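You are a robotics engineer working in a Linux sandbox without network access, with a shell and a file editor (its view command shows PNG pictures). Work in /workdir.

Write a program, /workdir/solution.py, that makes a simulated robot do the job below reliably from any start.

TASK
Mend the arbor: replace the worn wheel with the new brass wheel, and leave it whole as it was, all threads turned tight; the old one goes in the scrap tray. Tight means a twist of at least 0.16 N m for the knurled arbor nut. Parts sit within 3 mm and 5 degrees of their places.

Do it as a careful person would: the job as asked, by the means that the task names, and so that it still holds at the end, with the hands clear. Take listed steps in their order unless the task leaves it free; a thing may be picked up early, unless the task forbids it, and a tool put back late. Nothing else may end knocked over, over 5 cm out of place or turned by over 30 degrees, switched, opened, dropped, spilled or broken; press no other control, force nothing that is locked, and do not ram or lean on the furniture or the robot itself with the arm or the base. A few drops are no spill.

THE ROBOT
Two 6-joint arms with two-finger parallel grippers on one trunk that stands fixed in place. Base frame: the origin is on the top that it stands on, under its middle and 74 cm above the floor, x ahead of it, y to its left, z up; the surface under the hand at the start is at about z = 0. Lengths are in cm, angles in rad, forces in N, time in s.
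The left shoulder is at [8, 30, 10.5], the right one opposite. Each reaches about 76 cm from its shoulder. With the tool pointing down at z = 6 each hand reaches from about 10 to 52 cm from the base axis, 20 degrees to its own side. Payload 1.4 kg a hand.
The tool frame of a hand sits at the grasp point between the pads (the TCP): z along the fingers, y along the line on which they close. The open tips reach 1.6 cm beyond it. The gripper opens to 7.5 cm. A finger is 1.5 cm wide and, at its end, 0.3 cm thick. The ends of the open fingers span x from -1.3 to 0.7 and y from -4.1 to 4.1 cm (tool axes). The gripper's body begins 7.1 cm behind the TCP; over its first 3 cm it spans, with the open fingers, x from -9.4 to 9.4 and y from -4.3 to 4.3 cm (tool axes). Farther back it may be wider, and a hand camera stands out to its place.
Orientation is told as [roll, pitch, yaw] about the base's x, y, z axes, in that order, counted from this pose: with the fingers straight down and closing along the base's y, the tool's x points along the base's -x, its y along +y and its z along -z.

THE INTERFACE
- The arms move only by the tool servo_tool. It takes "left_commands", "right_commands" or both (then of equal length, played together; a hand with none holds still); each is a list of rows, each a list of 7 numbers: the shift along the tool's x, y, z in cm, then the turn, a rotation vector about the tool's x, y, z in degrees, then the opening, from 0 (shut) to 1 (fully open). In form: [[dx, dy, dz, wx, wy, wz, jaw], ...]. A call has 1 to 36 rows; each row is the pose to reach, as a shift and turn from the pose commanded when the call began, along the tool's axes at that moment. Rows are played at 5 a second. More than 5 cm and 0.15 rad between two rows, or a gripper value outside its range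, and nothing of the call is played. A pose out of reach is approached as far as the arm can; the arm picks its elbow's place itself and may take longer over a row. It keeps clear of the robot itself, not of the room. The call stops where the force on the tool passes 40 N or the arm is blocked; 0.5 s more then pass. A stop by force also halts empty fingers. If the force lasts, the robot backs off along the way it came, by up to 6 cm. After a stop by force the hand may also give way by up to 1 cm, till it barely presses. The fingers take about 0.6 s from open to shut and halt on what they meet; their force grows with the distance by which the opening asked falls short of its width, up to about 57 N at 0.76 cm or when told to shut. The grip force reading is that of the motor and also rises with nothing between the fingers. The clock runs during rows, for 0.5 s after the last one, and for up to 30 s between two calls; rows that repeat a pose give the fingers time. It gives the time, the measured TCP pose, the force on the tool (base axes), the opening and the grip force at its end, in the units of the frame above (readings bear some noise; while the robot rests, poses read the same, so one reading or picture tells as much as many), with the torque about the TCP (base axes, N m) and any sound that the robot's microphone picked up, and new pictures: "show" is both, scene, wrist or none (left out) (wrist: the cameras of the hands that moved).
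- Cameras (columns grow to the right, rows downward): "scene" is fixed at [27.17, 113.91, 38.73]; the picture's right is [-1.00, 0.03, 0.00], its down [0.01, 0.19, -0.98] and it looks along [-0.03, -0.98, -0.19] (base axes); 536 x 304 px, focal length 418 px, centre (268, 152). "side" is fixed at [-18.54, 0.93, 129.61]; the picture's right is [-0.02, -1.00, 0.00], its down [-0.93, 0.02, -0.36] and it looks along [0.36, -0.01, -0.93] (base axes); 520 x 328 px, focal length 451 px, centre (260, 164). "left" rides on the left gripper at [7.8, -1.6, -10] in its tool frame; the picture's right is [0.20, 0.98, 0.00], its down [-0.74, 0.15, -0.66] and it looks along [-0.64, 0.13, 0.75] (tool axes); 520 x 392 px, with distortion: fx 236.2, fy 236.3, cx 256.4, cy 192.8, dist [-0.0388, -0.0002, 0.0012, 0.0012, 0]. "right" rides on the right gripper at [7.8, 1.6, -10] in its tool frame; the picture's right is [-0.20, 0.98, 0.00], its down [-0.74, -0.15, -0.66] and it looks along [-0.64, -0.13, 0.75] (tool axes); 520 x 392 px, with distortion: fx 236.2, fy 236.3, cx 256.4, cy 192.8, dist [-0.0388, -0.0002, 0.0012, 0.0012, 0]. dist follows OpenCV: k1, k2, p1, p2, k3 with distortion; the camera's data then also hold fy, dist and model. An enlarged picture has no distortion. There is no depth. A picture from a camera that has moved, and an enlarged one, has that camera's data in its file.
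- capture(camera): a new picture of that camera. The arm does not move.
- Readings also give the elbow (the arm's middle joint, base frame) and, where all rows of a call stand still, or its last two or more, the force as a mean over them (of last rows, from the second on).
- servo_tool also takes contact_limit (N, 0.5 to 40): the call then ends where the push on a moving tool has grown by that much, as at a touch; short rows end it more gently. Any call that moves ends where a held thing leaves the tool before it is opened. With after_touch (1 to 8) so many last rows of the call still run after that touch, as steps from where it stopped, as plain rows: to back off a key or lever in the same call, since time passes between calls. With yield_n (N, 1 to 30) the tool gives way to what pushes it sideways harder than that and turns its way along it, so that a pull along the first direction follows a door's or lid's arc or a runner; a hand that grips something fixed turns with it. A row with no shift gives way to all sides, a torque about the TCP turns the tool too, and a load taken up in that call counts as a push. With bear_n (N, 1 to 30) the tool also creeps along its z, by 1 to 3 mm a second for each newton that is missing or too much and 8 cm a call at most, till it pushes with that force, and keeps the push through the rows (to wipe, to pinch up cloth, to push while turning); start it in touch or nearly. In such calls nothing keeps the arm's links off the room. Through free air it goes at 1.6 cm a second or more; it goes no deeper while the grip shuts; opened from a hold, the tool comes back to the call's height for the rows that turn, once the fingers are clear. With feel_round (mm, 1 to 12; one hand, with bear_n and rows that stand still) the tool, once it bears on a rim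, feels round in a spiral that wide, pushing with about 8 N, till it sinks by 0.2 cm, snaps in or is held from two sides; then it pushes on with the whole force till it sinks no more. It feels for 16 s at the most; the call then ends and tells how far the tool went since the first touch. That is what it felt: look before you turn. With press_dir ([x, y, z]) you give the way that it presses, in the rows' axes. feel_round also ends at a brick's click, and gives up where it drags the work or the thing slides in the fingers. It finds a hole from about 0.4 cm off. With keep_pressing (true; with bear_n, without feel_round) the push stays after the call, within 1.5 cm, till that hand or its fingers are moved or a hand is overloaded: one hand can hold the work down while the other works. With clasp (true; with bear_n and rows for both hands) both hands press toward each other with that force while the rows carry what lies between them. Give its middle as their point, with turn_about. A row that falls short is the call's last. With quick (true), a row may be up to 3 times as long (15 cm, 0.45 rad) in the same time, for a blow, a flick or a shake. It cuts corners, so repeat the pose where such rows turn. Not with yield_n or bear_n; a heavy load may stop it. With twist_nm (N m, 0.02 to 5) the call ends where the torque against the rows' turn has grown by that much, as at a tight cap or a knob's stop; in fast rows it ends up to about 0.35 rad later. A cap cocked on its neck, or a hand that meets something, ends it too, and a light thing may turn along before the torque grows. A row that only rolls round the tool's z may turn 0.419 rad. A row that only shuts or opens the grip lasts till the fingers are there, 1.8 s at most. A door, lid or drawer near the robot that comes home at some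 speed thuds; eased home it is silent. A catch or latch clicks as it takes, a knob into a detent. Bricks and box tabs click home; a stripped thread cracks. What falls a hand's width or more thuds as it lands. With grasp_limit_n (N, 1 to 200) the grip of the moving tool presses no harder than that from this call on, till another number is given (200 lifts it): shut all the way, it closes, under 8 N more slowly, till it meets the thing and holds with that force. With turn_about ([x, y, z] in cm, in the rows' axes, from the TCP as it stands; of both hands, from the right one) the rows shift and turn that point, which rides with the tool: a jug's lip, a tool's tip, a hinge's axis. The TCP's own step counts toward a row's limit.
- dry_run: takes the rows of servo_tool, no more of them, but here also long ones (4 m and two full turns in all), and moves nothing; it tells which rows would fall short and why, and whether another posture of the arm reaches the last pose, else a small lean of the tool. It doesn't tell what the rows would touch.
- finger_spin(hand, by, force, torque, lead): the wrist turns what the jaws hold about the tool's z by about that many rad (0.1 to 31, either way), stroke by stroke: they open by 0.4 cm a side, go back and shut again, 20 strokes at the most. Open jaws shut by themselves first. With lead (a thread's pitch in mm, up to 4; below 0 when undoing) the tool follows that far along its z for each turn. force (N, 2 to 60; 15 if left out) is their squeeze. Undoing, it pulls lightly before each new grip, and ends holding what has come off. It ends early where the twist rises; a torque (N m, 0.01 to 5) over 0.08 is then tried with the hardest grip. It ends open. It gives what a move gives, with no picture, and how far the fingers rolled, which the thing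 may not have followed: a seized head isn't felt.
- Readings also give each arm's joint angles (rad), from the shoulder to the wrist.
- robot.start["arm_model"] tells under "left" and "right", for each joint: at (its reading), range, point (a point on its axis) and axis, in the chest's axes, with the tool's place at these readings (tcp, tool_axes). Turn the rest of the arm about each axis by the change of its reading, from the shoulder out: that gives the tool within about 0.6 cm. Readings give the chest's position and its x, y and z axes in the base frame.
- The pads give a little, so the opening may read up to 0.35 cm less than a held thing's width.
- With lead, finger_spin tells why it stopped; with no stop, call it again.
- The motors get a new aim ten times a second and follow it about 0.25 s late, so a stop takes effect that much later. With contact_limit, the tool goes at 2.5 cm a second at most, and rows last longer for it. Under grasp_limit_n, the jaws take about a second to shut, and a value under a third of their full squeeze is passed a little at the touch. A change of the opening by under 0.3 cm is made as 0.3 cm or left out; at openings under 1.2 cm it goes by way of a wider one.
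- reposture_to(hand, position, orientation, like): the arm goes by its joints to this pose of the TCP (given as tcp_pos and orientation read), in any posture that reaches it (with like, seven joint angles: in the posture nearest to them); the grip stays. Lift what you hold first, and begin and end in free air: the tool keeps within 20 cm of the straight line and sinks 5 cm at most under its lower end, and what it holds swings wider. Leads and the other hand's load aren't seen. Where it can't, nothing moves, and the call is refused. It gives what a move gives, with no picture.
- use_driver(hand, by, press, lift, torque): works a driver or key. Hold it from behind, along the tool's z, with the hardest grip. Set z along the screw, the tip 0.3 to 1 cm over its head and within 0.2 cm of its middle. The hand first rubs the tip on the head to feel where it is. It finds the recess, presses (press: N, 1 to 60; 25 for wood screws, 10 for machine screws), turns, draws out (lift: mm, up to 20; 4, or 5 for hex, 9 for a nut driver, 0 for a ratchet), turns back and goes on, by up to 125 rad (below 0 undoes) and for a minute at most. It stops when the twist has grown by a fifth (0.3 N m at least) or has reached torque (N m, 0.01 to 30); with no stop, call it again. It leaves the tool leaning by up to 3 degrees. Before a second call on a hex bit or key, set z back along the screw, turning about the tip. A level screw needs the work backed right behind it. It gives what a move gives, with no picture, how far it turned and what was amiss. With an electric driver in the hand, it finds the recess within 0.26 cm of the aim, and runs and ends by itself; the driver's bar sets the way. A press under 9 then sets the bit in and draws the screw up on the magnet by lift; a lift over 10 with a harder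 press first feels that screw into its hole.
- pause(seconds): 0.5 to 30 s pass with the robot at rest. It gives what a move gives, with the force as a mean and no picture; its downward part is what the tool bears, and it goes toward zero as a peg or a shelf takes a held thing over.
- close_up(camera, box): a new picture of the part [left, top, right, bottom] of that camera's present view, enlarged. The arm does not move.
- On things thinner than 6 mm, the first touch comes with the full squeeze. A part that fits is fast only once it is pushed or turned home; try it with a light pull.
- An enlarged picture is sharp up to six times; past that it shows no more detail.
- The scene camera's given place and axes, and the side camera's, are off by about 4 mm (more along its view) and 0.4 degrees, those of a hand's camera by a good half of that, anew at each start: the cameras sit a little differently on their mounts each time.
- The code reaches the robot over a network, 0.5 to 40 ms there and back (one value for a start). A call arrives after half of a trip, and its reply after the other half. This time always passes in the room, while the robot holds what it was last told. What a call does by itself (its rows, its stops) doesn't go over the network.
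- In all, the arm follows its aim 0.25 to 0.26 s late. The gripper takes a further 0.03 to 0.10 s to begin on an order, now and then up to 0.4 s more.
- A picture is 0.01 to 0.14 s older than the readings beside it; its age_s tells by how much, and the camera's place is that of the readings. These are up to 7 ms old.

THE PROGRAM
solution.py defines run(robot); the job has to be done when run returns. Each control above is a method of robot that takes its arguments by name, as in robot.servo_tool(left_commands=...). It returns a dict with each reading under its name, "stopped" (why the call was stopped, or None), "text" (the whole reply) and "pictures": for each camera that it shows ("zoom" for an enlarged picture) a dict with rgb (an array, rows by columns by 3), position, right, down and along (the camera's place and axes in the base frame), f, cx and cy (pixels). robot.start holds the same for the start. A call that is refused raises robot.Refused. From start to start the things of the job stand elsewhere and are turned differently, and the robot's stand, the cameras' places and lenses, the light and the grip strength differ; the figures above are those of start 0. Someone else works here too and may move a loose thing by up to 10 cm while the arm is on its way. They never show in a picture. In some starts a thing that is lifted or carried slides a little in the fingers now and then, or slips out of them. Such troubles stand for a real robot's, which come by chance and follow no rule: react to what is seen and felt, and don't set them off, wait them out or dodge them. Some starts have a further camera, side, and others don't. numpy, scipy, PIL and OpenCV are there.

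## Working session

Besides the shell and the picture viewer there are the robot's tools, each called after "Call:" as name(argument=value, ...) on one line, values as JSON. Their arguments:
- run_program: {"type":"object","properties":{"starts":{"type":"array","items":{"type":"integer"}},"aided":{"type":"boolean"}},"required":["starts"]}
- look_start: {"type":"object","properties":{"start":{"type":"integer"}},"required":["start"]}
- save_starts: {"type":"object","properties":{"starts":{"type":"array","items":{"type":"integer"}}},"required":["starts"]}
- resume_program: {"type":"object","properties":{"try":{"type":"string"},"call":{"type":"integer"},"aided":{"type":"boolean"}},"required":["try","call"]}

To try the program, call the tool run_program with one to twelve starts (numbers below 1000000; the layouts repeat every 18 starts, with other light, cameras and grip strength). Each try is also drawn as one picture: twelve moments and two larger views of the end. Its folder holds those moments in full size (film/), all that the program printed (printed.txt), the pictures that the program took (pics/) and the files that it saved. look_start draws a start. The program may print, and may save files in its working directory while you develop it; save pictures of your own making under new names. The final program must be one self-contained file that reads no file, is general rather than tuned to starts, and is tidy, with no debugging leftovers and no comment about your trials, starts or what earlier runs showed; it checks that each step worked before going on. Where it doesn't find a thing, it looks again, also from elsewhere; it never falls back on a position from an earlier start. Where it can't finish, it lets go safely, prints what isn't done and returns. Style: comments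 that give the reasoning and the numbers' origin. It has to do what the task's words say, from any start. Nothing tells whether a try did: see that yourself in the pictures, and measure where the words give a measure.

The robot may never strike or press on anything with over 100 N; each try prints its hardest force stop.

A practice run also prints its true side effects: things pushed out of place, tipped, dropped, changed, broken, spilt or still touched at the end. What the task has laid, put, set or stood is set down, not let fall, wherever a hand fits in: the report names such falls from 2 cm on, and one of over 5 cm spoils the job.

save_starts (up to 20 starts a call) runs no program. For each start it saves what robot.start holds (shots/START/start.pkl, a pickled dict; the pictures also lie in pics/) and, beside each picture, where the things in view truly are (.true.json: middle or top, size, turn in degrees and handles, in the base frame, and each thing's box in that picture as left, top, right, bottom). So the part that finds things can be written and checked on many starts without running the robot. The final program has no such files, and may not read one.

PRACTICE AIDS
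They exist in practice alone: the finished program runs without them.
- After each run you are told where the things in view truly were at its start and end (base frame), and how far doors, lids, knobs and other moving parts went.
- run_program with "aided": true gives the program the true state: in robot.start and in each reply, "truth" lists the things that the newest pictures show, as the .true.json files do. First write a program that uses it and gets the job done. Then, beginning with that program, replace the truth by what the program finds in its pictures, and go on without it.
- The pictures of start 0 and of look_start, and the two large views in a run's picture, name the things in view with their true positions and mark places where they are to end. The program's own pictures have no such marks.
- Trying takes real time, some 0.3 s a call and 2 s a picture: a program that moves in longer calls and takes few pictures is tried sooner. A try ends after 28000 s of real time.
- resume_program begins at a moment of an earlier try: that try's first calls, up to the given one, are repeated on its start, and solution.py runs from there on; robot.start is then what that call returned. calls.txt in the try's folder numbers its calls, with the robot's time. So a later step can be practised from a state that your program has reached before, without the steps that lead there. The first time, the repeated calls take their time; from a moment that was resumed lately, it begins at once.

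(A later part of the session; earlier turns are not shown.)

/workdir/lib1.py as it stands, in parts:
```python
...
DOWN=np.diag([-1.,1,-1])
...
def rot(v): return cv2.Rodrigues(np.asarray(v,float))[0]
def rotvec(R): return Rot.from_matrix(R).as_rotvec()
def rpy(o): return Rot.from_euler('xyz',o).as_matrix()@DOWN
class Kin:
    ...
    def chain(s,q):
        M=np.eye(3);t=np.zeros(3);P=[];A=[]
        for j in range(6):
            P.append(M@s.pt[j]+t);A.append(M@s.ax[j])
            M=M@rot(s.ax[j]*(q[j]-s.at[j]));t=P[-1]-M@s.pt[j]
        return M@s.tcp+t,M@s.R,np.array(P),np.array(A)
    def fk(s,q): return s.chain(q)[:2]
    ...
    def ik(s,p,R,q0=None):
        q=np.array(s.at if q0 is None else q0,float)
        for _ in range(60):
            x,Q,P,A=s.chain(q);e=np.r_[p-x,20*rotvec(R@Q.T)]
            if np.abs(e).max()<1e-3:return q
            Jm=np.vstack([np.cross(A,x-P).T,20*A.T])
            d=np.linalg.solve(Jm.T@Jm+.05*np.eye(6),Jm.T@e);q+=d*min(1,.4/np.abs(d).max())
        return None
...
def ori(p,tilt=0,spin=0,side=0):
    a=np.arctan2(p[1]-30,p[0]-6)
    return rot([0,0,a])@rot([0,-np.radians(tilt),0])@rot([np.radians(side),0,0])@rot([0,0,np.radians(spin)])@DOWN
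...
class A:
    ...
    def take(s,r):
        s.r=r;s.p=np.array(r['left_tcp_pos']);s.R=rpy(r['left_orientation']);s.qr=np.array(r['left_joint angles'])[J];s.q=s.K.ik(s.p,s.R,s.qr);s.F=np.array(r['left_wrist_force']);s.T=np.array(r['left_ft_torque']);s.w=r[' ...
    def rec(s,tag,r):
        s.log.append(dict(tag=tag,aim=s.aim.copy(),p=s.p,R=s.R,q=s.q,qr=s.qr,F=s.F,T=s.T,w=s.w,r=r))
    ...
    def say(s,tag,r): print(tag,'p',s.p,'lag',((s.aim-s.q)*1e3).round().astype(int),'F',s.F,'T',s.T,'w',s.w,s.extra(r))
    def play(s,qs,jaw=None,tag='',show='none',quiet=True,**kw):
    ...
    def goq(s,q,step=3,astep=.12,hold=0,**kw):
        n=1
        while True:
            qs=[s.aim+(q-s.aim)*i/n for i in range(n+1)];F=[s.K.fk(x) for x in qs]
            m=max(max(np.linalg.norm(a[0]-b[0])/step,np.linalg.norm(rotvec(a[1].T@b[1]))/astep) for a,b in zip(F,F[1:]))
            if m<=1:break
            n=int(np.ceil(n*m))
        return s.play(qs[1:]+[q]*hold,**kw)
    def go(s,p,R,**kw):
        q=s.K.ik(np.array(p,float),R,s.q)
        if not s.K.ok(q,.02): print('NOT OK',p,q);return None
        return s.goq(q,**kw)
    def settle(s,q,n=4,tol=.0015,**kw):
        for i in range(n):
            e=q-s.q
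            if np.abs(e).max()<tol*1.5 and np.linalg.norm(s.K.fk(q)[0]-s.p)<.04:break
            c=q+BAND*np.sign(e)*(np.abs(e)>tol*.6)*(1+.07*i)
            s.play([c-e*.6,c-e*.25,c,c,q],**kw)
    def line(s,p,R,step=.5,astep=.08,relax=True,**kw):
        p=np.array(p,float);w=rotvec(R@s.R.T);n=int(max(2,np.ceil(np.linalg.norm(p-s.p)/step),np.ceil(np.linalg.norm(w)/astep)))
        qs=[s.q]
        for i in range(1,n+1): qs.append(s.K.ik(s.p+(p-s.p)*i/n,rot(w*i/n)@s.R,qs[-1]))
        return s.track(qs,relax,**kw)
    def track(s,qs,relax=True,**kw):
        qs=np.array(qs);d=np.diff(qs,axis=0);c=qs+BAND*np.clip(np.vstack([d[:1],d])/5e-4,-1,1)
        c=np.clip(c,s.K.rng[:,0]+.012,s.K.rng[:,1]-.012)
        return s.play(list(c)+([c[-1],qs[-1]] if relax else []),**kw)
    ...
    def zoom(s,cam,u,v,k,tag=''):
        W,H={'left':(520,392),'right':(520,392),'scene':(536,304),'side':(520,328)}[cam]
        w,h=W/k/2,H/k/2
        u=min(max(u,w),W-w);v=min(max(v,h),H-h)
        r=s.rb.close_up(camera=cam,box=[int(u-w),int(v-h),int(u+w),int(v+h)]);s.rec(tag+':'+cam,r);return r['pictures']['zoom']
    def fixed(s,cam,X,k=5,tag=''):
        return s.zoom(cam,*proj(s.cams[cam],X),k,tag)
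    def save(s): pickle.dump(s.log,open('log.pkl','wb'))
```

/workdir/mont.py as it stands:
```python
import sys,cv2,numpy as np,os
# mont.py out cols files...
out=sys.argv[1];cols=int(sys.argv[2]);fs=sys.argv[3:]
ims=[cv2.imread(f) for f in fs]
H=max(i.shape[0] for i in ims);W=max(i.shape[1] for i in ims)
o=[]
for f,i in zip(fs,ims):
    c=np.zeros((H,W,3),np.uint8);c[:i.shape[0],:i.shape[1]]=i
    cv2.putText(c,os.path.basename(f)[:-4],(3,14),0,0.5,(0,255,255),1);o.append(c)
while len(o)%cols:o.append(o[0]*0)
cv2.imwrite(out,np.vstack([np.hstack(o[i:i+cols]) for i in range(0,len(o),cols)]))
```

View /workdir/runs/004_start16/film.png

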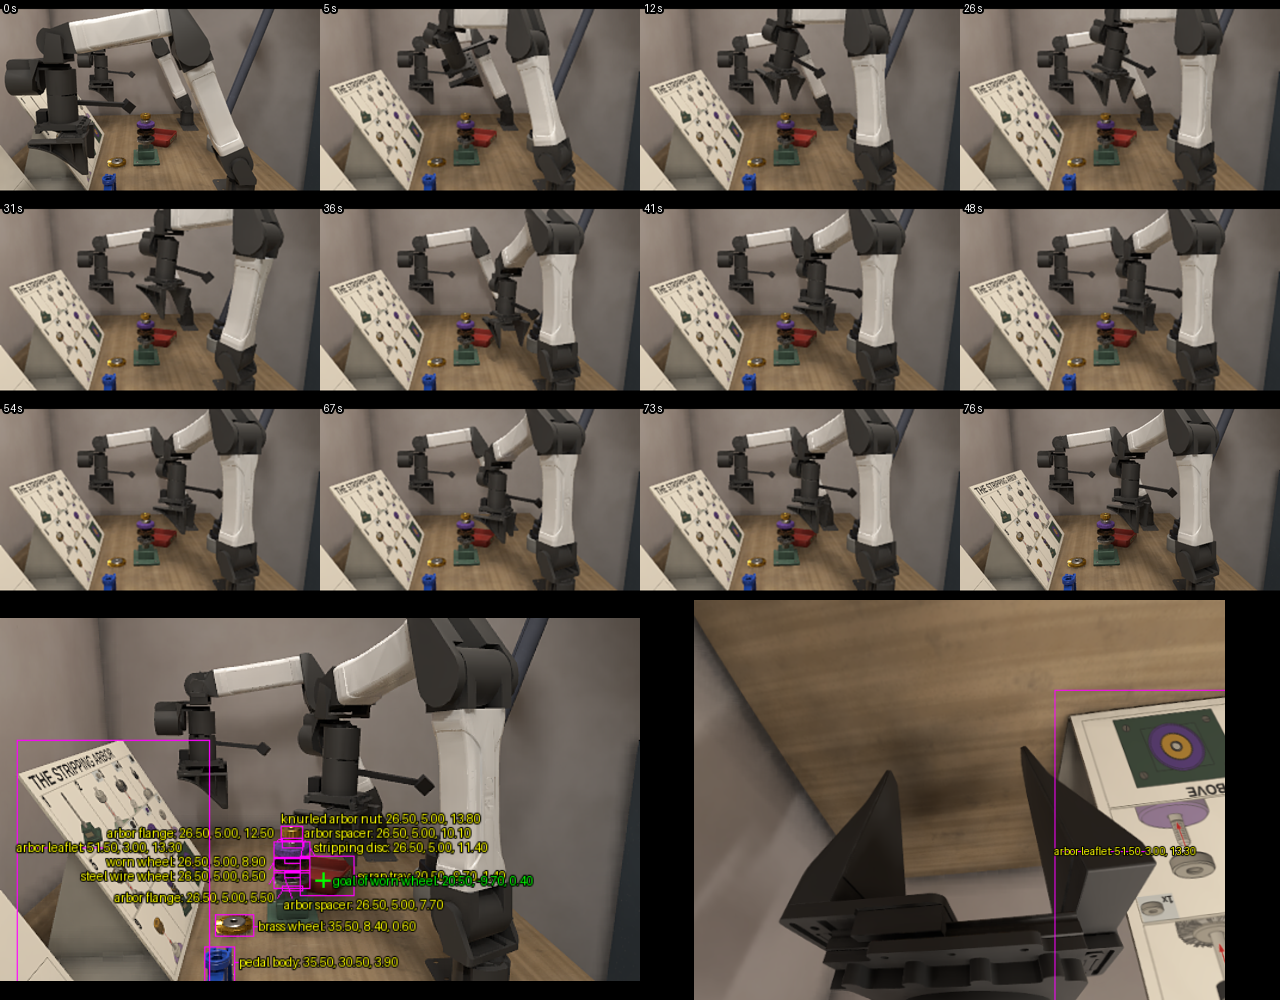

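```bash
cd /workdir; python3 - <<'E'
import pickle,numpy as np,cv2
np.set_printoptions(precision=1,suppress=True)
L=pickle.load(open('runs/004_start16/log.pkl','rb'))
ims=[]
for l in L:
    if ':left' in l['tag']:
        print(l['tag'],l['F'],((l['aim']-l['q'])*1e3).round()) if len(ims)>14 else 0
        ims.append(cv2.resize(l['r']['pictures']['zoom']['rgb'][...,::-1],None,fx=.5,fy=.5,interpolation=cv2.INTER_AREA))
        z=l['r']['pictures']['zoom']
print({k:v for k,v in z.items() if k!='rgb'})
while len(ims)%6: ims.append(ims[0]*0)
cv2.imwrite('view/m.png',np.vstack([np.hstack(ims[i:i+6]) for i in range(0,len(ims),6)]))
E
```

```text
[18.89 14.28 17.5 ] 4 0 0:left [ 2.3 -2.4  2.1] [ -1. -12.  15.   7.  -7.   9.]
[18.89 14.28 12.  ] 0 0 0:left [ 0.1 -0.6  1.3] [ -4.   8.  15. -18.  -9.   7.]
[18.89 14.28  6.  ] 0 0 0:left [-0.4 -0.7  1.3] [ -6.  14.  13. -18.  -9.   4.]
[18.89 14.28  6.  ] -10 0 0:left [-4.3  4.   6.3] [ -4.  44.  -1. -14.  -3.   4.]
[12.43  6.39  6.  ] 0 0 0:left [-0.8  3.2 -0.9] [  3.  11. -20. -11.  -7. -12.]
[12.43  6.39  6.  ] 0 45 0:left [ 1.8 -3.7  0.7] [ -4. -24.  18. -11.  -7.  17.]
[12.43  6.39 12.  ] 0 45 0:left [ 0.4  0.5 -2.2] [ -1. -14. -15.  10.  -7.  10.]
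{'position': array([ 5. ,  9.1, 21.3]), 'right': array([0.3, 0.9, 0. ]), 'down': array([ 0.7, -0.3,  0.7]), 'along': array([ 0.6, -0.2, -0.8]), 'f': 214.3, 'cx': 257.5, 'cy': 193.5, 'age_s': 0.038}
```

View /workdir/view/m.png

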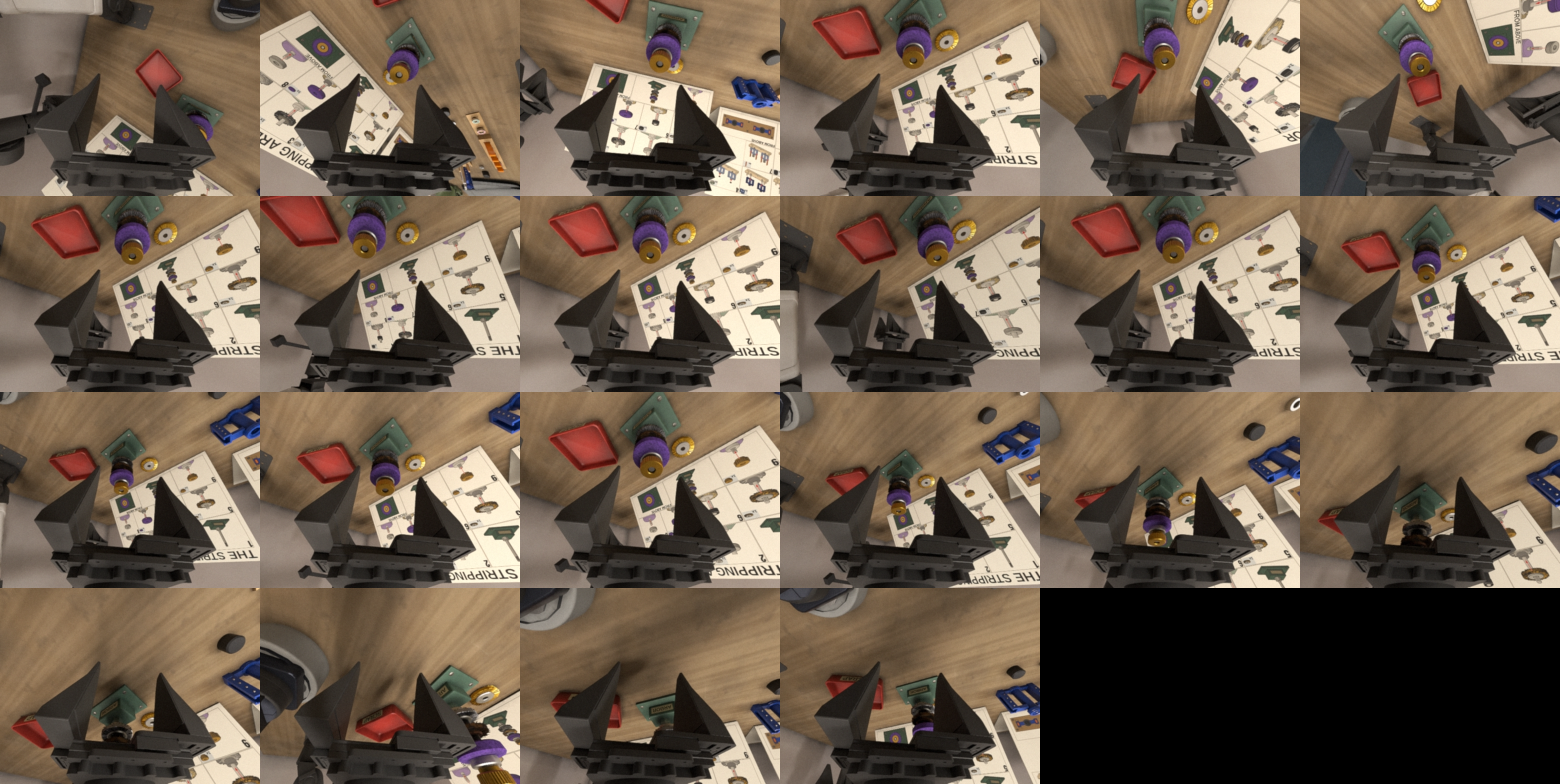

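```bash
cd /workdir; python3 - <<'E'
import pickle,os
from lib1 import *
for s in sorted(int(x) for x in os.listdir('shots')):
    d=pickle.load(open(f'shots/{s}/start.pkl','rb'));p=d['pictures']['left'];R=rpy(d['left_orientation'])
    print(s,R.T@(p['position']-d['left_tcp_pos']),R.T@p['along'],R.T@p['right'],p['f'],p['cx'],p['cy'],p['dist'][0],p['rgb'].shape)
E
cat > ba1.py <<'E'
import sys,pickle
from lib1 import *
from scipy.optimize import least_squares
from scipy.sparse import lil_matrix
def load(run):
    L=pickle.load(open(run+'/log.pkl','rb'));K=Kin(L[0]['r'])
    V=[l for l in L if l['tag'].endswith(':left')]
    for l in V:
        z=l['z']=l['r']['pictures']['zoom'];l['C']=np.array([z['right'],z['down'],z['along']]).T
    return K,V
def tracks(V):
    G=np.array([cv2.cvtColor(l['z']['rgb'],cv2.COLOR_RGB2GRAY) for l in V]).astype(float)
    rgb=np.array([l['z']['rgb'] for l in V]).astype(float)
    mask=(np.percentile(G,85,axis=0)>95)&(np.percentile(rgb[...,0]-rgb[...,2],80,axis=0)>14)
    mask=cv2.erode(mask.astype(np.uint8),np.ones((9,9)))
    sift=cv2.SIFT_create(contrastThreshold=.012,enable_precise_upscale=True)
    for l,g in zip(V,G):
        k,d=sift.detectAndCompute(g.astype(np.uint8),mask);z=l['z']
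        l['uv']=np.array([x.pt for x in k])+.5;l['d']=d
        l['ray']=np.c_[(l['uv']-[z['cx'],z['cy']])/z['f'],np.ones(len(k))]
    par={}
    def find(a):
        while par.setdefault(a,a)!=a:a=par[a]
        return a
    bf=cv2.BFMatcher()
    for i in range(len(V)):
        for j in range(i):
            m=[a for a,b in bf.knnMatch(V[i]['d'],V[j]['d'],k=2) if a.distance<.7*b.distance]
            if len(m)<12:continue
            A_=V[i]['ray'][[x.queryIdx for x in m],:2];B=V[j]['ray'][[x.trainIdx for x in m],:2]
            E,ok=cv2.findEssentialMat(A_,B,np.eye(3),cv2.RANSAC,.999,.7/220)
            if ok is None or ok.sum()<12:continue
            for x,o in zip(m,ok.ravel()):
                if o: par[find((i,x.queryIdx))]=find((j,x.trainIdx))
    T={}
    for a in list(par):T.setdefault(find(a),[]).append(a)
    T=[t for t in T.values() if len(t)>=4 and len({i for i,_ in t})==len(t) and np.ptp([V[i]['z']['position'] for i,_ in t],axis=0).max()>4]
    ci=np.array([i for t in T for i,_ in t]);pi=np.array([k for k,t in enumerate(T) for _ in t]);ray=np.array([V[i]['ray'][f] for t in T for i,f in t])
    return ci,pi,ray
def tri(Cs,ps,ci,pi,ray,w=None):
    d=np.einsum('nij,nj->ni',Cs[ci],ray);d/=np.linalg.norm(d,axis=1)[:,None]
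    M=np.eye(3)-d[:,:,None]*d[:,None,:]
    n=pi.max()+1;A_=np.zeros((n,3,3));b=np.zeros((n,3));np.add.at(A_,pi,M);np.add.at(b,pi,np.einsum('nij,nj->ni',M,ps[ci]))
    X=np.linalg.solve(A_+1e-9*np.eye(3),b[...,None])[...,0]
    c=np.einsum('nji,nj->ni',Cs[ci],X[pi]-ps[ci])
    return X,(c[:,:2]/c[:,2:]-ray[:,:2])*220
def grav(K,q):
    p,R,P,A_=K.chain(q);cm=[((P[1]+P[2])/2,1.2,1),((P[2]+P[3])/2,.9,2),((P[3]+P[4])/2,.45,3),((P[4]+P[5])/2,.35,4),(p-R[:,2]*9,.6,5)]
    return np.array([sum(np.cross(c-P[j],[0,0,-9.8*m])@A_[j] for c,m,k in cm if k>=j) for j in range(6)])/100
if __name__=='__main__':
  for run in sys.argv[1:]:
    K,V=load(run);V=[l for l in V if '-10 0 0' not in l['tag']];ci,pi,ray=tracks(V);print(run,len(ci),pi.max()+1,np.bincount(ci))
    Mc=Rot.from_matrix([l['R'].T@l['C'] for l in V]).mean().as_matrix();tc=np.mean([l['R'].T@(l['z']['position']-l['p']) for l in V],0)
    G=np.array([grav(K,l['q']) for l in V]);n=len(V)
    def poses(x):
        Cs=[];ps=[]
        for i,l in enumerate(V):
            p,R=K.fk(l['q']+x[:6]+G[i]*x[12:18]+(x[18+6*i:24+6*i] if len(x)>18 else 0));Cs.append(R@rot(x[6:9])@Mc);ps.append(p+R@(tc+x[9:12]))
        return np.array(Cs),np.array(ps)
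    sig=np.r_[[.01,.05,.05,.05,.05,.05],[.004]*3,[.25]*3,[.01]*6]
    x=np.zeros(18)
    for stage,th in enumerate((4,2.5,1.2,1)):
        if stage==2: x=np.r_[x,np.zeros(6*n)];sig=np.r_[sig,[.005]*(6*n)]
        f=lambda x:np.r_[tri(*poses(x),ci,pi,ray)[1].ravel()/.3,x/sig]
        x=least_squares(f,x,loss='soft_l1',f_scale=2,x_scale=sig,max_nfev=15).x
        X,e=tri(*poses(x),ci,pi,ray);e=np.linalg.norm(e,axis=1)
        if stage%2: print('med',np.median(e).round(3),'off',np.degrees(x[:6]),'camrot',np.degrees(x[6:9]),'campos',x[9:12],'sag mrad/Nm',x[12:18]*1e3)
        bad=np.unique(pi[e>th]);k=~np.isin(pi,bad);ci,ray=ci[k],ray[k];pi=np.unique(pi[k],return_inverse=True)[1]
    for i,l in enumerate(V):
        p,R=K.fk(l['q']+x[:6]+G[i]*x[12:18]+x[18+6*i:24+6*i])
        print(l['tag'][:-5].ljust(32),(x[18+6*i:24+6*i]*1e3).round().astype(int),p-l['p'],np.degrees(rotvec(R@l['R'].T)).round(1))
    pickle.dump((poses(x),x),open(run+'/ba.pkl','wb'))
E
time python3 ba1.py runs/004_start16
```

```text
0 [ 7.83 -1.52 -9.94] [-0.64  0.13  0.75] [0.2  0.98 0.  ] 236.2 256.4 192.8 -0.0388 (392, 520, 3)
1 [ 7.85 -1.53 -9.97] [-0.64  0.13  0.75] [ 0.2   0.98 -0.  ] 236.2 256.4 192.8 -0.0388 (392, 520, 3)
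3 [ 7.84 -1.51 -9.98] [-0.64  0.13  0.75] [ 0.2   0.98 -0.  ] 236.2 256.4 192.8 -0.0388 (392, 520, 3)
4 [ 7.83 -1.53 -9.98] [-0.64  0.13  0.75] [0.2  0.98 0.  ] 236.2 256.4 192.8 -0.0388 (392, 520, 3)
5 [ 7.82 -1.51 -9.96] [-0.64  0.13  0.75] [0.2  0.98 0.  ] 236.2 256.4 192.8 -0.0388 (392, 520, 3)
6 [ 7.86 -1.56 -9.96] [-0.64  0.13  0.75] [ 0.2   0.98 -0.  ] 236.2 256.4 192.8 -0.0388 (392, 520, 3)
7 [ 7.81 -1.55 -9.98] [-0.64  0.13  0.75] [0.2  0.98 0.  ] 236.2 256.4 192.8 -0.0388 (392, 520, 3)
8 [ 7.85 -1.54 -9.94] [-0.64  0.13  0.75] [ 0.2   0.98 -0.  ] 236.2 256.4 192.8 -0.0388 (392, 520, 3)
9 [ 7.82 -1.52 -9.96] [-0.64  0.13  0.75] [0.2  0.98 0.  ] 236.2 256.4 192.8 -0.0388 (392, 520, 3)
10 [ 7.82 -1.51 -9.96] [-0.64  0.13  0.75] [0.2  0.98 0.  ] 236.2 256.4 192.8 -0.0388 (392, 520, 3)
11 [ 7.85 -1.51 -9.95] [-0.64  0.13  0.75] [0.2  0.98 0.  ] 236.2 256.4 192.8 -0.0388 (392, 520, 3)
12 [ 7.8  -1.5  -9.98] [-0.64  0.13  0.75] [0.2  0.98 0.  ] 236.2 256.4 192.8 -0.0388 (392, 520, 3)
13 [ 7.83 -1.52 -9.95] [-0.64  0.13  0.75] [ 0.2   0.98 -0.  ] 236.2 256.4 192.8 -0.0388 (392, 520, 3)
14 [ 7.84 -1.54 -9.96] [-0.64  0.13  0.75] [ 0.2   0.98 -0.  ] 236.2 256.4 192.8 -0.0388 (392, 520, 3)
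15 [ 7.82 -1.51 -9.99] [-0.64  0.13  0.75] [ 0.2   0.98 -0.  ] 236.2 256.4 192.8 -0.0388 (392, 520, 3)
16 [ 7.83 -1.5  -9.98] [-0.64  0.14  0.75] [ 0.2   0.98 -0.  ] 236.2 256.4 192.8 -0.0388 (392, 520, 3)
17 [ 7.83 -1.5  -9.96] [-0.64  0.13  0.75] [ 0.2   0.98 -0.  ] 236.2 256.4 192.8 -0.0388 (392, 520, 3)
runs/004_start16 2919 440 [ 26  49  72 285  85  28 265 218 278 173 284 239 167 202 219 138  86  52   3  24  26]
med 0.678 off [ 0.   -1.25 -0.57 -1.33  1.79  0.78] camrot [ 0.07 -0.2   0.05] campos [-0.27 -0.33 -0.54] sag mrad/Nm [  0.     1.58   9.41  -3.68  -0.89 -66.2 ]
med 0.203 off [-0.   -0.21  0.04 -1.39  1.71  0.81] camrot [0.37 0.02 0.02] campos [-0.41 -0.07 -0.02] sag mrad/Nm [-0.    0.7   4.77  3.67  6.12  0.81]
[22. -6. 26.] 32 80 -35          [-2 -1 -1  2  3  1] [ 0.54  0.04 -0.97] [ 1.7 -0.9  1.3]
[26.5  5.  20. ] 16 90 0         [ 3  3 -1 -2  0 -1] [ 0.48  0.12 -0.8 ] [ 1.3 -1.   1. ]
[26.5  5.  20. ] 16 45 0         [-6 -4  7 -5 -5 -2] [ 0.56  0.28 -0.7 ] [ 0.8 -0.9  1.5]
[26.5  5.  20. ] 16 0 0          [-3  1 -1  2 -2  3] [ 0.48  0.18 -0.58] [ 0.9 -0.9  1.5]
[26.5  5.  20. ] 16 -45 0        [-5  0  0  2 -3 -1] [ 0.47  0.27 -0.5 ] [ 0.8 -1.   1.4]
[26.5  5.  20. ] 16 -90 0        [-2 -2  1  0 -1  5] [ 0.4   0.3  -0.45] [ 0.6 -1.1  1.6]
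[26.5  5.  20. ] 16 0 0          [3 1 0 1 2 0] [ 0.38  0.09 -0.59] [ 1.  -1.1  1.1]
[29.59  7.54 20.  ] 16 0 0       [ 0  2 -3  4  0 -2] [ 0.41  0.19 -0.54] [ 1.1 -0.9  1.1]
[26.5  5.  20. ] 16 0 0          [-3  1  0  1 -1 -1] [ 0.51  0.21 -0.57] [ 0.9 -1.   1.4]
[23.41  2.46 20.  ] 16 0 0       [-1  1  1  0  3  1] [ 0.53  0.13 -0.6 ] [ 0.9 -1.3  1.4]
[26.5  5.  20. ] 16 0 0          [2 0 1 0 0 0] [ 0.39  0.09 -0.59] [ 0.9 -1.1  1.1]
[23.33  8.87 20.  ] 12 0 0       [4 1 0 0 2 2] [ 0.4   0.06 -0.55] [ 0.9 -1.2  1.1]
[20.16 12.73 20.  ] 10 0 0       [ 1  1 -1  1  1  2] [ 0.45  0.12 -0.48] [ 0.9 -1.3  1.2]
[23.96  8.09 17.5 ] 8 0 0        [ 4 -1  1  0  2  2] [ 0.34  0.14 -0.57] [ 1.  -1.4  0.9]
[26.5  5.  17.5] 10 0 0          [ 2 -1  2 -1  1 -1] [ 0.36  0.14 -0.59] [ 1.  -1.3  0.9]
[18.89 14.28 17.5 ] 4 0 0        [ 1 -1  0  1  0 -1] [ 0.41  0.18 -0.5 ] [ 0.9 -1.4  0.9]
[18.89 14.28 12.  ] 0 0 0        [ 1  1 -4  4  0 -1] [ 0.35  0.23 -0.47] [ 1.  -1.4  0.7]
[18.89 14.28  6.  ] 0 0 0        [ 0 -2  3 -4 -1 -3] [ 0.31  0.29 -0.55] [ 0.7 -1.6  0.6]
[12.43  6.39  6.  ] 0 0 0        [-2 -1  0  1  1  1] [ 0.45  0.21 -0.5 ] [ 0.3 -1.8  0.9]
[12.43  6.39  6.  ] 0 45 0       [ 2  1 -3 -2  0 -1] [ 0.41  0.08 -0.58] [ 0.3 -1.8  0.6]
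[12.43  6.39 12.  ] 0 45 0       [-1 -2 -2 -4  0 -3] [ 0.52  0.   -0.56] [ 0.1 -1.9  0.7]
real	0m32.362s
user	0m41.411s
sys	0m0.481s
```

```bash
cd /workdir; export OMP_NUM_THREADS=1 OPENBLAS_NUM_THREADS=1; (python3 ba1.py runs/004_start5 > /tmp/a5 &  python3 ba1.py runs/004_start10 > /tmp/a10; wait); sed -n '3p;5p;7p;9,14p;18p;21p' /tmp/a5;sed -n '3p;5p;7p;9,14p;18p;21p' /tmp/a10
```

```text
med 0.22 off [ 0.   -0.21 -0.75  1.84 -1.45 -4.08] camrot [-0.03  0.11  0.07] campos [ 0.13 -0.36 -0.23] sag mrad/Nm [-0.    0.47  5.57 -0.37  6.55  0.39]
[31.5  5.  20. ] 16 90 0         [ 6  1  0 -3  2  4] [-1.32  0.34 -0.5 ] [ 1.1  1.9 -4.4]
[31.5  5.  20. ] 16 0 0          [-3  1 -2  1 -1  2] [-0.71  0.65 -0.36] [ 1.4  2.1 -4.1]
[31.5  5.  20. ] 16 -90 0        [-2 -1  3  0 -1  3] [-0.74  0.36 -0.65] [ 1.7  2.2 -4.1]
[31.5  5.  20. ] 16 0 0          [ 2 -1  2  0  1 -4] [-0.82  0.58 -0.37] [ 1.6  1.9 -4.7]
[34.3   7.86 20.  ] 16 0 0       [ 2 -1  1  0  0 -2] [-0.88  0.46 -0.36] [ 1.3  2.1 -4.6]
[31.5  5.  20. ] 16 0 0          [-3  1 -2  2  0 -3] [-0.69  0.7  -0.38] [ 1.6  2.  -4.3]
[28.7   2.14 20.  ] 16 0 0       [-2  0  0  2  1 -1] [-0.64  0.77 -0.38] [ 1.8  1.8 -4.2]
[31.5  5.  20. ] 16 0 0          [ 2  1 -1  1  1 -2] [-0.81  0.56 -0.38] [ 1.6  2.  -4.6]
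[31.5  5.  17.5] 10 0 0          [ 0  0  1 -1  1 -1] [-0.76  0.64 -0.29] [ 1.2  2.3 -4.3]
[22.93 13.4   6.  ] 0 0 0        [-1  0 -2  2  0 -1] [-0.81  0.69  0.02] [ 0.5  2.7 -4.1]
med 0.203 off [ 0.    0.47  0.67  0.34 -1.89  0.47] camrot [-0.19  0.08 -0.  ] campos [-0.19  0.02 -0.12] sag mrad/Nm [-0.    0.19  1.58  2.98  1.45  0.67]
[31.5 10.  20. ] 16 90 0         [  0  -2   0   0  -7 -10] [-0.76 -0.32 -0.59] [-1.   2.8 -0.6]
[31.5 10.  20. ] 16 0 0          [-1 -1  1 -1  0  3] [-0.67 -0.19 -0.78] [-0.3  2.8  0.2]
[31.5 10.  20. ] 16 -90 0        [-6  2 -2 -1 -4 -2] [-0.58 -0.02 -1.04] [-0.   2.9  0.1]
[31.5 10.  20. ] 16 0 0          [ 3  1 -1  1  1 -2] [-0.72 -0.27 -0.81] [-0.2  2.8 -0.3]
[33.97 13.15 20.  ] 16 0 0       [ 4  1 -4  3  2  0] [-0.71 -0.38 -0.74] [-0.5  2.7 -0.3]
[31.5 10.  20. ] 16 0 0          [-2  1 -1  1  1 -1] [-0.63 -0.14 -0.8 ] [-0.2  2.8  0. ]
[29.03  6.85 20.  ] 16 0 0       [-3  0  3 -1  0 -2] [-0.64 -0.04 -0.87] [0.2 2.9 0. ]
[31.5 10.  20. ] 16 0 0          [ 3 -2  3 -1  2 -1] [-0.74 -0.23 -0.81] [-0.2  2.7 -0.2]
[31.5 10.  17.5] 10 0 0          [1 0 0 0 1 0] [-0.74 -0.17 -0.72] [-0.2  2.8  0.2]
[22.06 17.41  6.  ] 0 0 0        [ 1  1 -2 -3  4  3] [-0.83 -0.06 -0.49] [-0.3  2.4  0.6]
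```

```bash
cd /workdir; cat > vis1.py <<'E'
from scipy.ndimage import map_coordinates, gaussian_filter1d
from scipy.optimize import least_squares
def chroma(rgb):
    L=np.log(cv2.GaussianBlur(rgb.astype(np.float32),(0,0),.7)+12)
    return L[...,0]-L[...,1],L[...,2]-L[...,1],L.mean(2)
class View:
    def __init__(s,z,C=None,p=None):
        s.rgb=z['rgb'];s.f=z['f'];s.c=np.array([z['cx'],z['cy']])-.5
        s.C=np.array([z['right'],z['down'],z['along']]).T if C is None else C;s.p=z['position'] if p is None else p
        s.rg,s.bg,s.lum=chroma(s.rgb)
    def px(s,X):
        c=(np.asarray(X,float)-s.p)@s.C;return s.c+s.f*c[...,:2]/c[...,2:]
    def ray(s,uv):
        uv=np.asarray(uv,float);return np.concatenate([(uv-s.c)/s.f,np.ones(uv.shape[:-1]+(1,))],-1)@s.C.T
    def at(s,uv,z):
        d=s.ray(uv);return s.p+d*((z-s.p[2])/d[...,2:])
def lathe(prof,n=72):
    a=np.arange(n)*2*np.pi/n
    return np.array([[r*np.cos(t),r*np.sin(t),z] for r,z in prof for t in a])
def hull_samples(uv,pts,gap=4):
    h=cv2.convexHull(uv.astype(np.float32),returnPoints=False).ravel();h=np.r_[h,h[0]]
    d=np.diff(uv[h],axis=0);ln=np.linalg.norm(d,axis=1);s=np.r_[0,np.cumsum(ln)]
    t=np.arange(0,s[-1],max(gap,s[-1]/150));k=np.searchsorted(s,t,'right')-1;w=((t-s[k])/ln[k])[:,None]
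    n=np.c_[d[k,1],-d[k,0]]/ln[k,None]
    n*=np.sign(((uv[h[k]]-uv.mean(0))*n).sum(1))[:,None]
    return pts[h[k]]*(1-w)+pts[h[k+1]]*w,n
def edges(score,uv,n,reach,level):
    t=np.arange(-reach-3,reach+3.1,.5);P=uv[:,None]+n[:,None]*t[None,:,None]
    pr=map_coordinates(score,[P[...,1],P[...,0]],order=1,cval=np.nan)
    g=-gaussian_filter1d(pr,2,axis=1,order=1);g[:,:6]=0;g[:,-6:]=0
    good=(np.roll(pr,6,1)>level)&(np.roll(pr,-6,1)<level)
    g=np.nan_to_num(g);k=np.clip(np.argmax(g*good,1),1,len(t)-2);i=np.arange(len(k))
    a,b,c=g[i,k-1],g[i,k],g[i,k+1];ok=good[i,k]&(b>=a)&(b>=c)&(a>0)&(c>0)
    off=t[k]+.25*(a-c)/np.minimum(a-2*b+c,-1e-9)
    return off,ok
E
cat > fit1.py <<'E'
from ba1 import *
exec(open('vis1.py').read())
for run,N in [('runs/004_start16',[26.5,5]),('runs/004_start5',[31.5,5]),('runs/004_start10',[31.5,10])]:
    K,V=load(run);V=[l for l in V if '-10 0 0' not in l['tag']];(Cs,ps),xx=pickle.load(open(run+'/ba.pkl','rb'))
    W=[View(l['z'],C,p) for l,C,p in zip(V,Cs,ps)][1:15]
    disc=lathe([(.96,-1),(1,-.8),(1,.8),(.96,1)]);plate=np.array([[a,b,c] for a in(-1,1) for b in (-1,1) for c in (-1,1)],float)
    x=np.array([*N,11.35,2.8,.65,*N,.3,4,5.5,.3,0])
    def place(x,k,P): return x[:3]+P*[x[3],x[3],x[4]] if k==0 else x[5:8]+(P*x[8:11])@rot([0,0,x[11]]).T
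    for reach in (10,6,3,2):
        O=[]
        for w in W:
            for k,(P,sc,lv) in enumerate([(disc,w.bg,.3),(plate,-w.rg,.02)]):
                Q,n=hull_samples(w.px(place(x,k,P)),P);uv=w.px(place(x,k,Q));off,ok=edges(sc,uv,n,reach,lv)
                O.append((w,k,Q[ok],n[ok],(uv+n*off[:,None])[ok]))
        f=lambda x:np.concatenate([((w.px(place(x,k,Q))-m)*n).sum(1) for w,k,Q,n,m in O])
        x=least_squares(f,x,loss='cauchy',f_scale=reach/4).x
    print(x,np.median(abs(f(x))),'off',xx[:6].round(4).tolist(),'sag',xx[12:18].round(4).tolist())
    w=W[1];cv2.imwrite(f'/tmp/c{run[-2:]}.png',np.hstack([w.rgb[...,::-1]]+[cv2.applyColorMap(np.clip(128+m*160,0,255).astype(np.uint8),cv2.COLORMAP_TURBO) for m in (w.rg,w.bg)])[:230])
E
python3 fit1.py; python3 mont.py view/m.png 1 /tmp/c16.png /tmp/ct5.png /tmp/c10.png
```

```text
[26.94  5.5  10.7   2.78  0.68 26.74  5.46  0.08  3.96  5.5   0.09  0.01] 0.19629134144379545 off [-0.0, -0.0037, 0.0007, -0.0243, 0.0298, 0.0141] sag [-0.0, 0.0007, 0.0048, 0.0037, 0.0061, 0.0008]
[30.57  5.04 11.27  2.79  0.69 30.52  5.08  0.56  3.97  5.5   0.12 -0.01] 0.1660173338943339 off [0.0, -0.0036, -0.0132, 0.0321, -0.0253, -0.0713] sag [-0.0, 0.0005, 0.0056, -0.0004, 0.0065, 0.0004]
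[31.04  9.61 10.99  2.76  0.68 30.9   9.68  0.34  3.93  5.45  0.16 -0.01] 0.1858481079433455 off [0.0, 0.0082, 0.0118, 0.006, -0.0331, 0.0082] sag [-0.0, 0.0002, 0.0016, 0.003, 0.0015, 0.0007]
```

View /workdir/view/m.png

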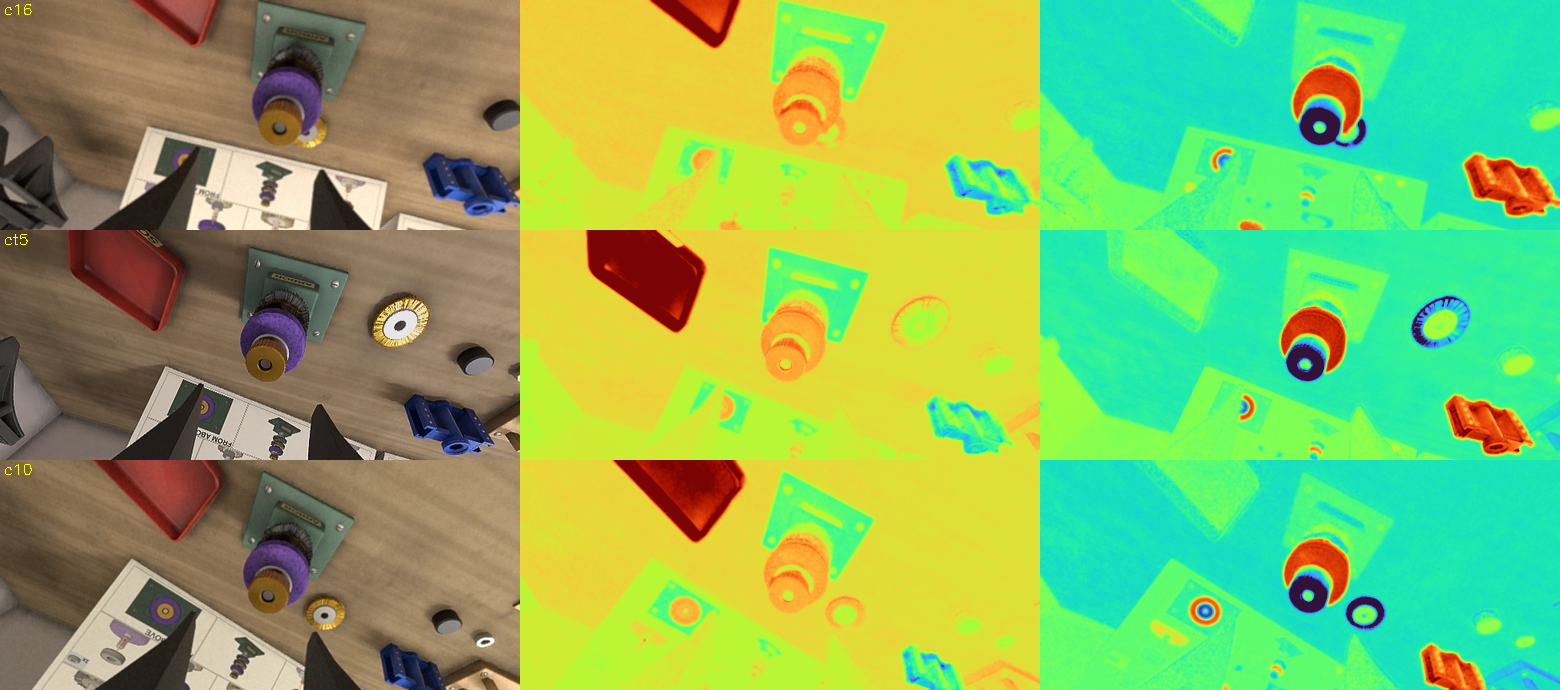

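```bash
cd /workdir; cat > lib2.py <<'E'
def grav(K,q):
    p,R,P,A_=K.chain(q);cm=[((P[1]+P[2])/2,1.2,1),((P[2]+P[3])/2,.9,2),((P[3]+P[4])/2,.45,3),((P[4]+P[5])/2,.35,4),(p-R[:,2]*9,.6,5)]
    return np.array([sum(np.cross(c-P[j],[0,0,-9.8*m])@A_[j] for c,m,k in cm if k>=j) for j in range(6)])/100
Z=np.array([0,0,1.])
class B(A):
    off=np.array([-0.0, -0.0037, 0.0007, -0.0243, 0.0298, 0.0141]);sag=np.array([-0.0, 0.0007, 0.0048, 0.0037, 0.0061, 0.0008]);shift=np.array([.47,.5,-.65])
    def tq(s,p,R):
        q=s.K.ik(np.array(p,float)+s.shift,R,s.q);return q-s.off-s.sag*grav(s.K,q)
    def true(s):
        p,R=s.K.fk(s.q+s.off+s.sag*grav(s.K,s.q));return p-s.shift,R
    def tgo(s,p,R,**kw):
        q=s.tq(p,R);assert s.K.ok(q,.01),q
        return s.goq(q,**kw)
    def tline(s,p,R,settle=0,**kw):
        q=s.tq(p,R);assert s.K.ok(q,.01),q
        r=s.line(*s.K.fk(q),**kw)
        if settle:s.settle(q,n=settle)
        return r
    def truth(s,name,r=None):
        return [(t['centre'],t['yaw'],t['tilt']) for t in (r or s.r).get('truth',[]) if t['name']==name]
    def spin(s,**kw):
        r=s.rb.finger_spin(hand='left',**kw);s.take(r);s.rec('spin',r);s.say('spin',r);print('  q',s.q,'true',s.true()[0],s.truth('knurled arbor nut'));return r
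E
cat > exp3.py <<'E'
def run(robot):
    a=B(robot);N=np.array([26.5,5,0])
    a.go([36,29,22],ori([36,29],16))
    a.tgo(N+18*Z,ori(N,10),jaw=.6)
    a.tline(N+14.9*Z,ori(N,0),settle=3)
    print(a.true()[0],a.q)
    a.zoom('left',260,160,3);a.fixed('scene',N+15*Z,6)
    a.spin(by=-3.14,lead=-1.5)
    a.zoom('left',260,160,3);a.fixed('scene',N+15*Z,6)
    a.spin(by=-6.28,lead=-1.5)
    a.zoom('left',260,160,3);a.fixed('scene',N+15*Z,6)
    a.spin(by=-25,lead=-1.5)
    a.zoom('left',260,160,3);a.fixed('scene',N+15*Z,6)
    a.save()
E
cat lib1.py lib2.py exp3.py > solution.py
```

```text
(no output)
```

Call:
run_program(starts=[16], aided=true)

```text
start 16: the program ran to its end; ended at 126 s after 17 calls; force stops 0; side effects: ab flange is still touched; ab nut is still touched; picture: runs/005_start16/film.png
truly, at the start (base frame, cm): arbor flange middle [26.5, 5.0, 5.5], turned -90.0 degrees; steel wire wheel middle [26.5, 5.0, 6.5], turned -90.0 degrees; arbor spacer middle [26.5, 5.0, 7.7], turned -90.0 degrees; brass wheel middle [35.5, 8.4, 0.6], turned -8.0 degrees; arbor spacer middle [26.5, 5.0, 10.1], turned -90.0 degrees; stripping disc middle [26.5, 5.0, 11.4], turned -90.0 degrees; arbor flange middle [26.5, 5.0, 12.5], turned -90.0 degrees; knurled arbor nut middle [26.5, 5.0, 13.8], turned -90.0 degrees; worn wheel middle [26.5, 5.0, 8.9], turned -90.0 degrees; scrap top [20.5, -9.7, 0.4], turned -116.0 degrees; pedal body middle [35.5, 30.5, 3.9], turned -90.0 degrees; pedal dust cap middle [27.5, 28.2, 1.1], turned -90.0 degrees; pedal reflector middle [21.0, 45.6, 3.7], turned -90.0 degrees; pedal leaflet middle [57.4, 51.0, 13.3], turned -90.0 degrees; pedal reflector middle [21.0, 49.2, 3.7], turned -90.0 degrees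; arbor leaflet middle [51.5, 3.0, 13.3], turned -89.0 degrees
truly, at the end (base frame, cm): arbor flange middle [26.5, 5.0, 5.5], turned -90.0 degrees; steel wire wheel middle [26.5, 5.0, 6.5], turned -90.0 degrees; arbor spacer middle [26.5, 5.0, 7.7], turned -90.0 degrees; brass wheel middle [35.5, 8.4, 0.6], turned -8.0 degrees; arbor spacer middle [26.5, 5.0, 10.1], turned -90.0 degrees; stripping disc middle [26.5, 5.0, 11.4], turned -90.0 degrees; arbor flange middle [26.5, 5.0, 12.5], turned -89.0 degrees; knurled arbor nut middle [26.5, 5.0, 13.9], turned -4.0 degrees; worn wheel middle [26.5, 5.0, 8.9], turned -90.0 degrees; scrap top [20.5, -9.7, 0.4], turned -116.0 degrees; scrap tray middle [20.5, -9.7, 1.4], turned -116.0 degrees; arbor leaflet middle [51.5, 3.0, 13.3], turned -89.0 degrees; pedal dust cap middle [27.5, 28.2, 1.1], turned -90.0 degrees; pedal body middle [35.5, 30.5, 3.9], turned -90.0 degrees; pedal reflector middle [21.0, 45.6, 3.7], turned -90.0 degrees; pedal reflector middle [21.0, 49.2, 3.7], turned -90.0 degrees
[26.54  5.01 15.06] [ 0.87  0.37  1.28  1.49  1.54 -0.03]
spin p [26.48  5.35 14.76] lag [  123   247  -317    43    -7 -2075] F [ 1.2 -0.9  1.5] T [ 0.   -0.01 -0.08] w 3.1 time_s: 64.6 | left_gripper_force: 14.5 | fingers rolled: -1.815 | strokes: 6 | stopped: the arm has no room for the strokes
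  q [0.74 0.13 1.6  1.44 1.55 2.04] true [26.45  5.19 14.68] [([26.5, 5.0, 13.9], -4.0, 0)]
spin p [26.62  5.69 14.37] lag [  134   253  -338    56    -5 -2079] F [ 3.2 -4.   1.9] T [ 0.03  0.03 -0.02] w 3.08 time_s: 95.5 | left_gripper_force: 14.8 | fingers rolled: -0.052 | strokes: 3 | stopped: the arm has no room for the strokes
  q [0.73 0.12 1.63 1.43 1.55 2.05] true [26.57  5.55 14.28] [([26.5, 5.0, 13.9], -4.0, 0)]
spin p [26.7   6.05 14.03] lag [  147   249  -347    54    -1 -2078] F [ 2.7 -2.3  0.7] T [ 0.03 -0.01 -0.01] w 3.06 time_s: 126.2 | left_gripper_force: 14.6 | fingers rolled: -0.052 | strokes: 3 | stopped: the arm has no room for the strokes
  q [0.72 0.12 1.64 1.43 1.54 2.05] true [26.64  5.92 13.94] [([26.5, 5.0, 13.9], -4.0, 0)]
```

```bash
cd /workdir; cat > m.sh <<'E'
#!/bin/bash
# m.sh cols scale [run] [grep pattern]
R=${3:-$(ls -d runs/* | tail -1)}
python3 mont.py view/m.png $1 $(ls $R/pics/*.png | grep -v /000_ | grep -E "${4:-.}")
python3 -c "
import cv2
i=cv2.imread('view/m.png');cv2.imwrite('view/m.png',cv2.resize(i,None,fx=$2,fy=$2,interpolation=cv2.INTER_AREA))"
E
chmod +x m.sh; ./m.sh 4 0.7
```

```text
(no output)
```

View /workdir/view/m.png

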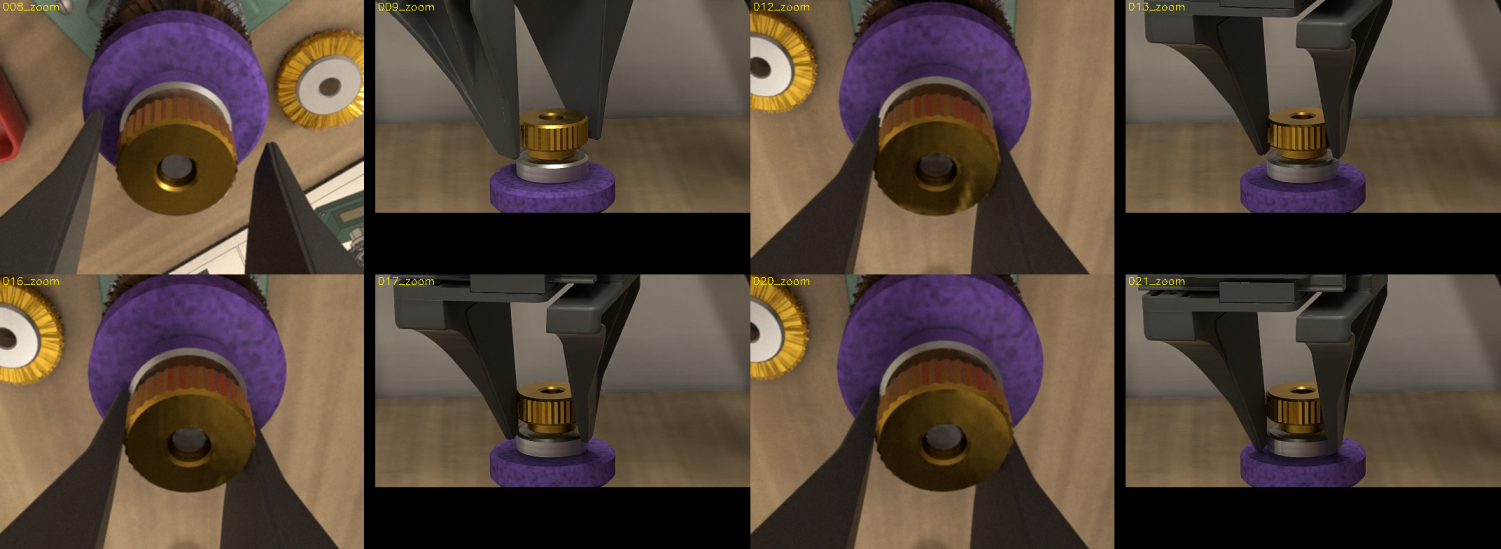

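```bash
cd /workdir; cat >> lib2.py <<'E'
def cone(p,spin,pitch):
    a=np.arctan2(p[1]-30,p[0]-6)
    return rot([0,0,a+np.radians(spin)])@rot([0,-np.radians(pitch),0])@DOWN
def at(P,spin,pitch,depth=1.0):
    R=cone(P,spin,pitch);return P-R[:,2]*depth,R
def sweep(a,P,s0,s1,pitch,dz=0,deg=7,**kw):
    n=int(np.ceil(abs(s1-s0)/deg))
    qs=[a.tq(*at(P+Z*dz*i/n,s0+(s1-s0)*i/n,pitch)) for i in range(n+1)]
    assert all(a.K.ok(q,.005) for q in qs),np.max(qs,0)
    return a.track(qs,**kw)
E
cat > exp3.py <<'E'
def run(robot):
    a=B(robot);N=np.array([26.5,5,0]);nm='knurled arbor nut'
    a.go([36,29,22],ori([36,29],16))
    a.tgo(N+18*Z,ori(N,10),jaw=.6)
    z=14.1;H=60;T=10
    a.tgo(*at(N+16*Z,-H,T))
    a.tline(*at(N+z*Z,-H,T),settle=2)
    for k in range(30):
        a.play([a.aim],jaw=0,grasp_limit_n=15)
        w=a.w
        sweep(a,N+z*Z,-H,H,T,.05);z+=.05
        t=a.truth(nm);p0=a.true()[0]
        a.tline(*at(N+(z+.5)*Z,H,T),relax=False);p1=a.true()[0]
        print(k,a.r['time_s'],w,t,p0-at(N+z*Z,H,T)[0],'pull',p1-p0,a.F,a.truth(nm))
        if k%4==0: a.zoom('left',260,160,3);a.fixed('scene',N+15*Z,6)
        if a.truth(nm)[0][0][2]-t[0][0][2]>.15:break
        a.tline(*at(N+z*Z,H,T))
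        a.play([a.aim],jaw=.6)
        z=t[0][0][2]+.27
        sweep(a,N+z*Z,H,-H,T)
    a.tline(*at(N+(z+1.2)*Z,H,T+4))
    a.zoom('left',260,160,3);a.fixed('scene',N+15*Z,6)
    a.save()
E
cat lib1.py lib2.py exp3.py > solution.py
```

```text
(no output)
```

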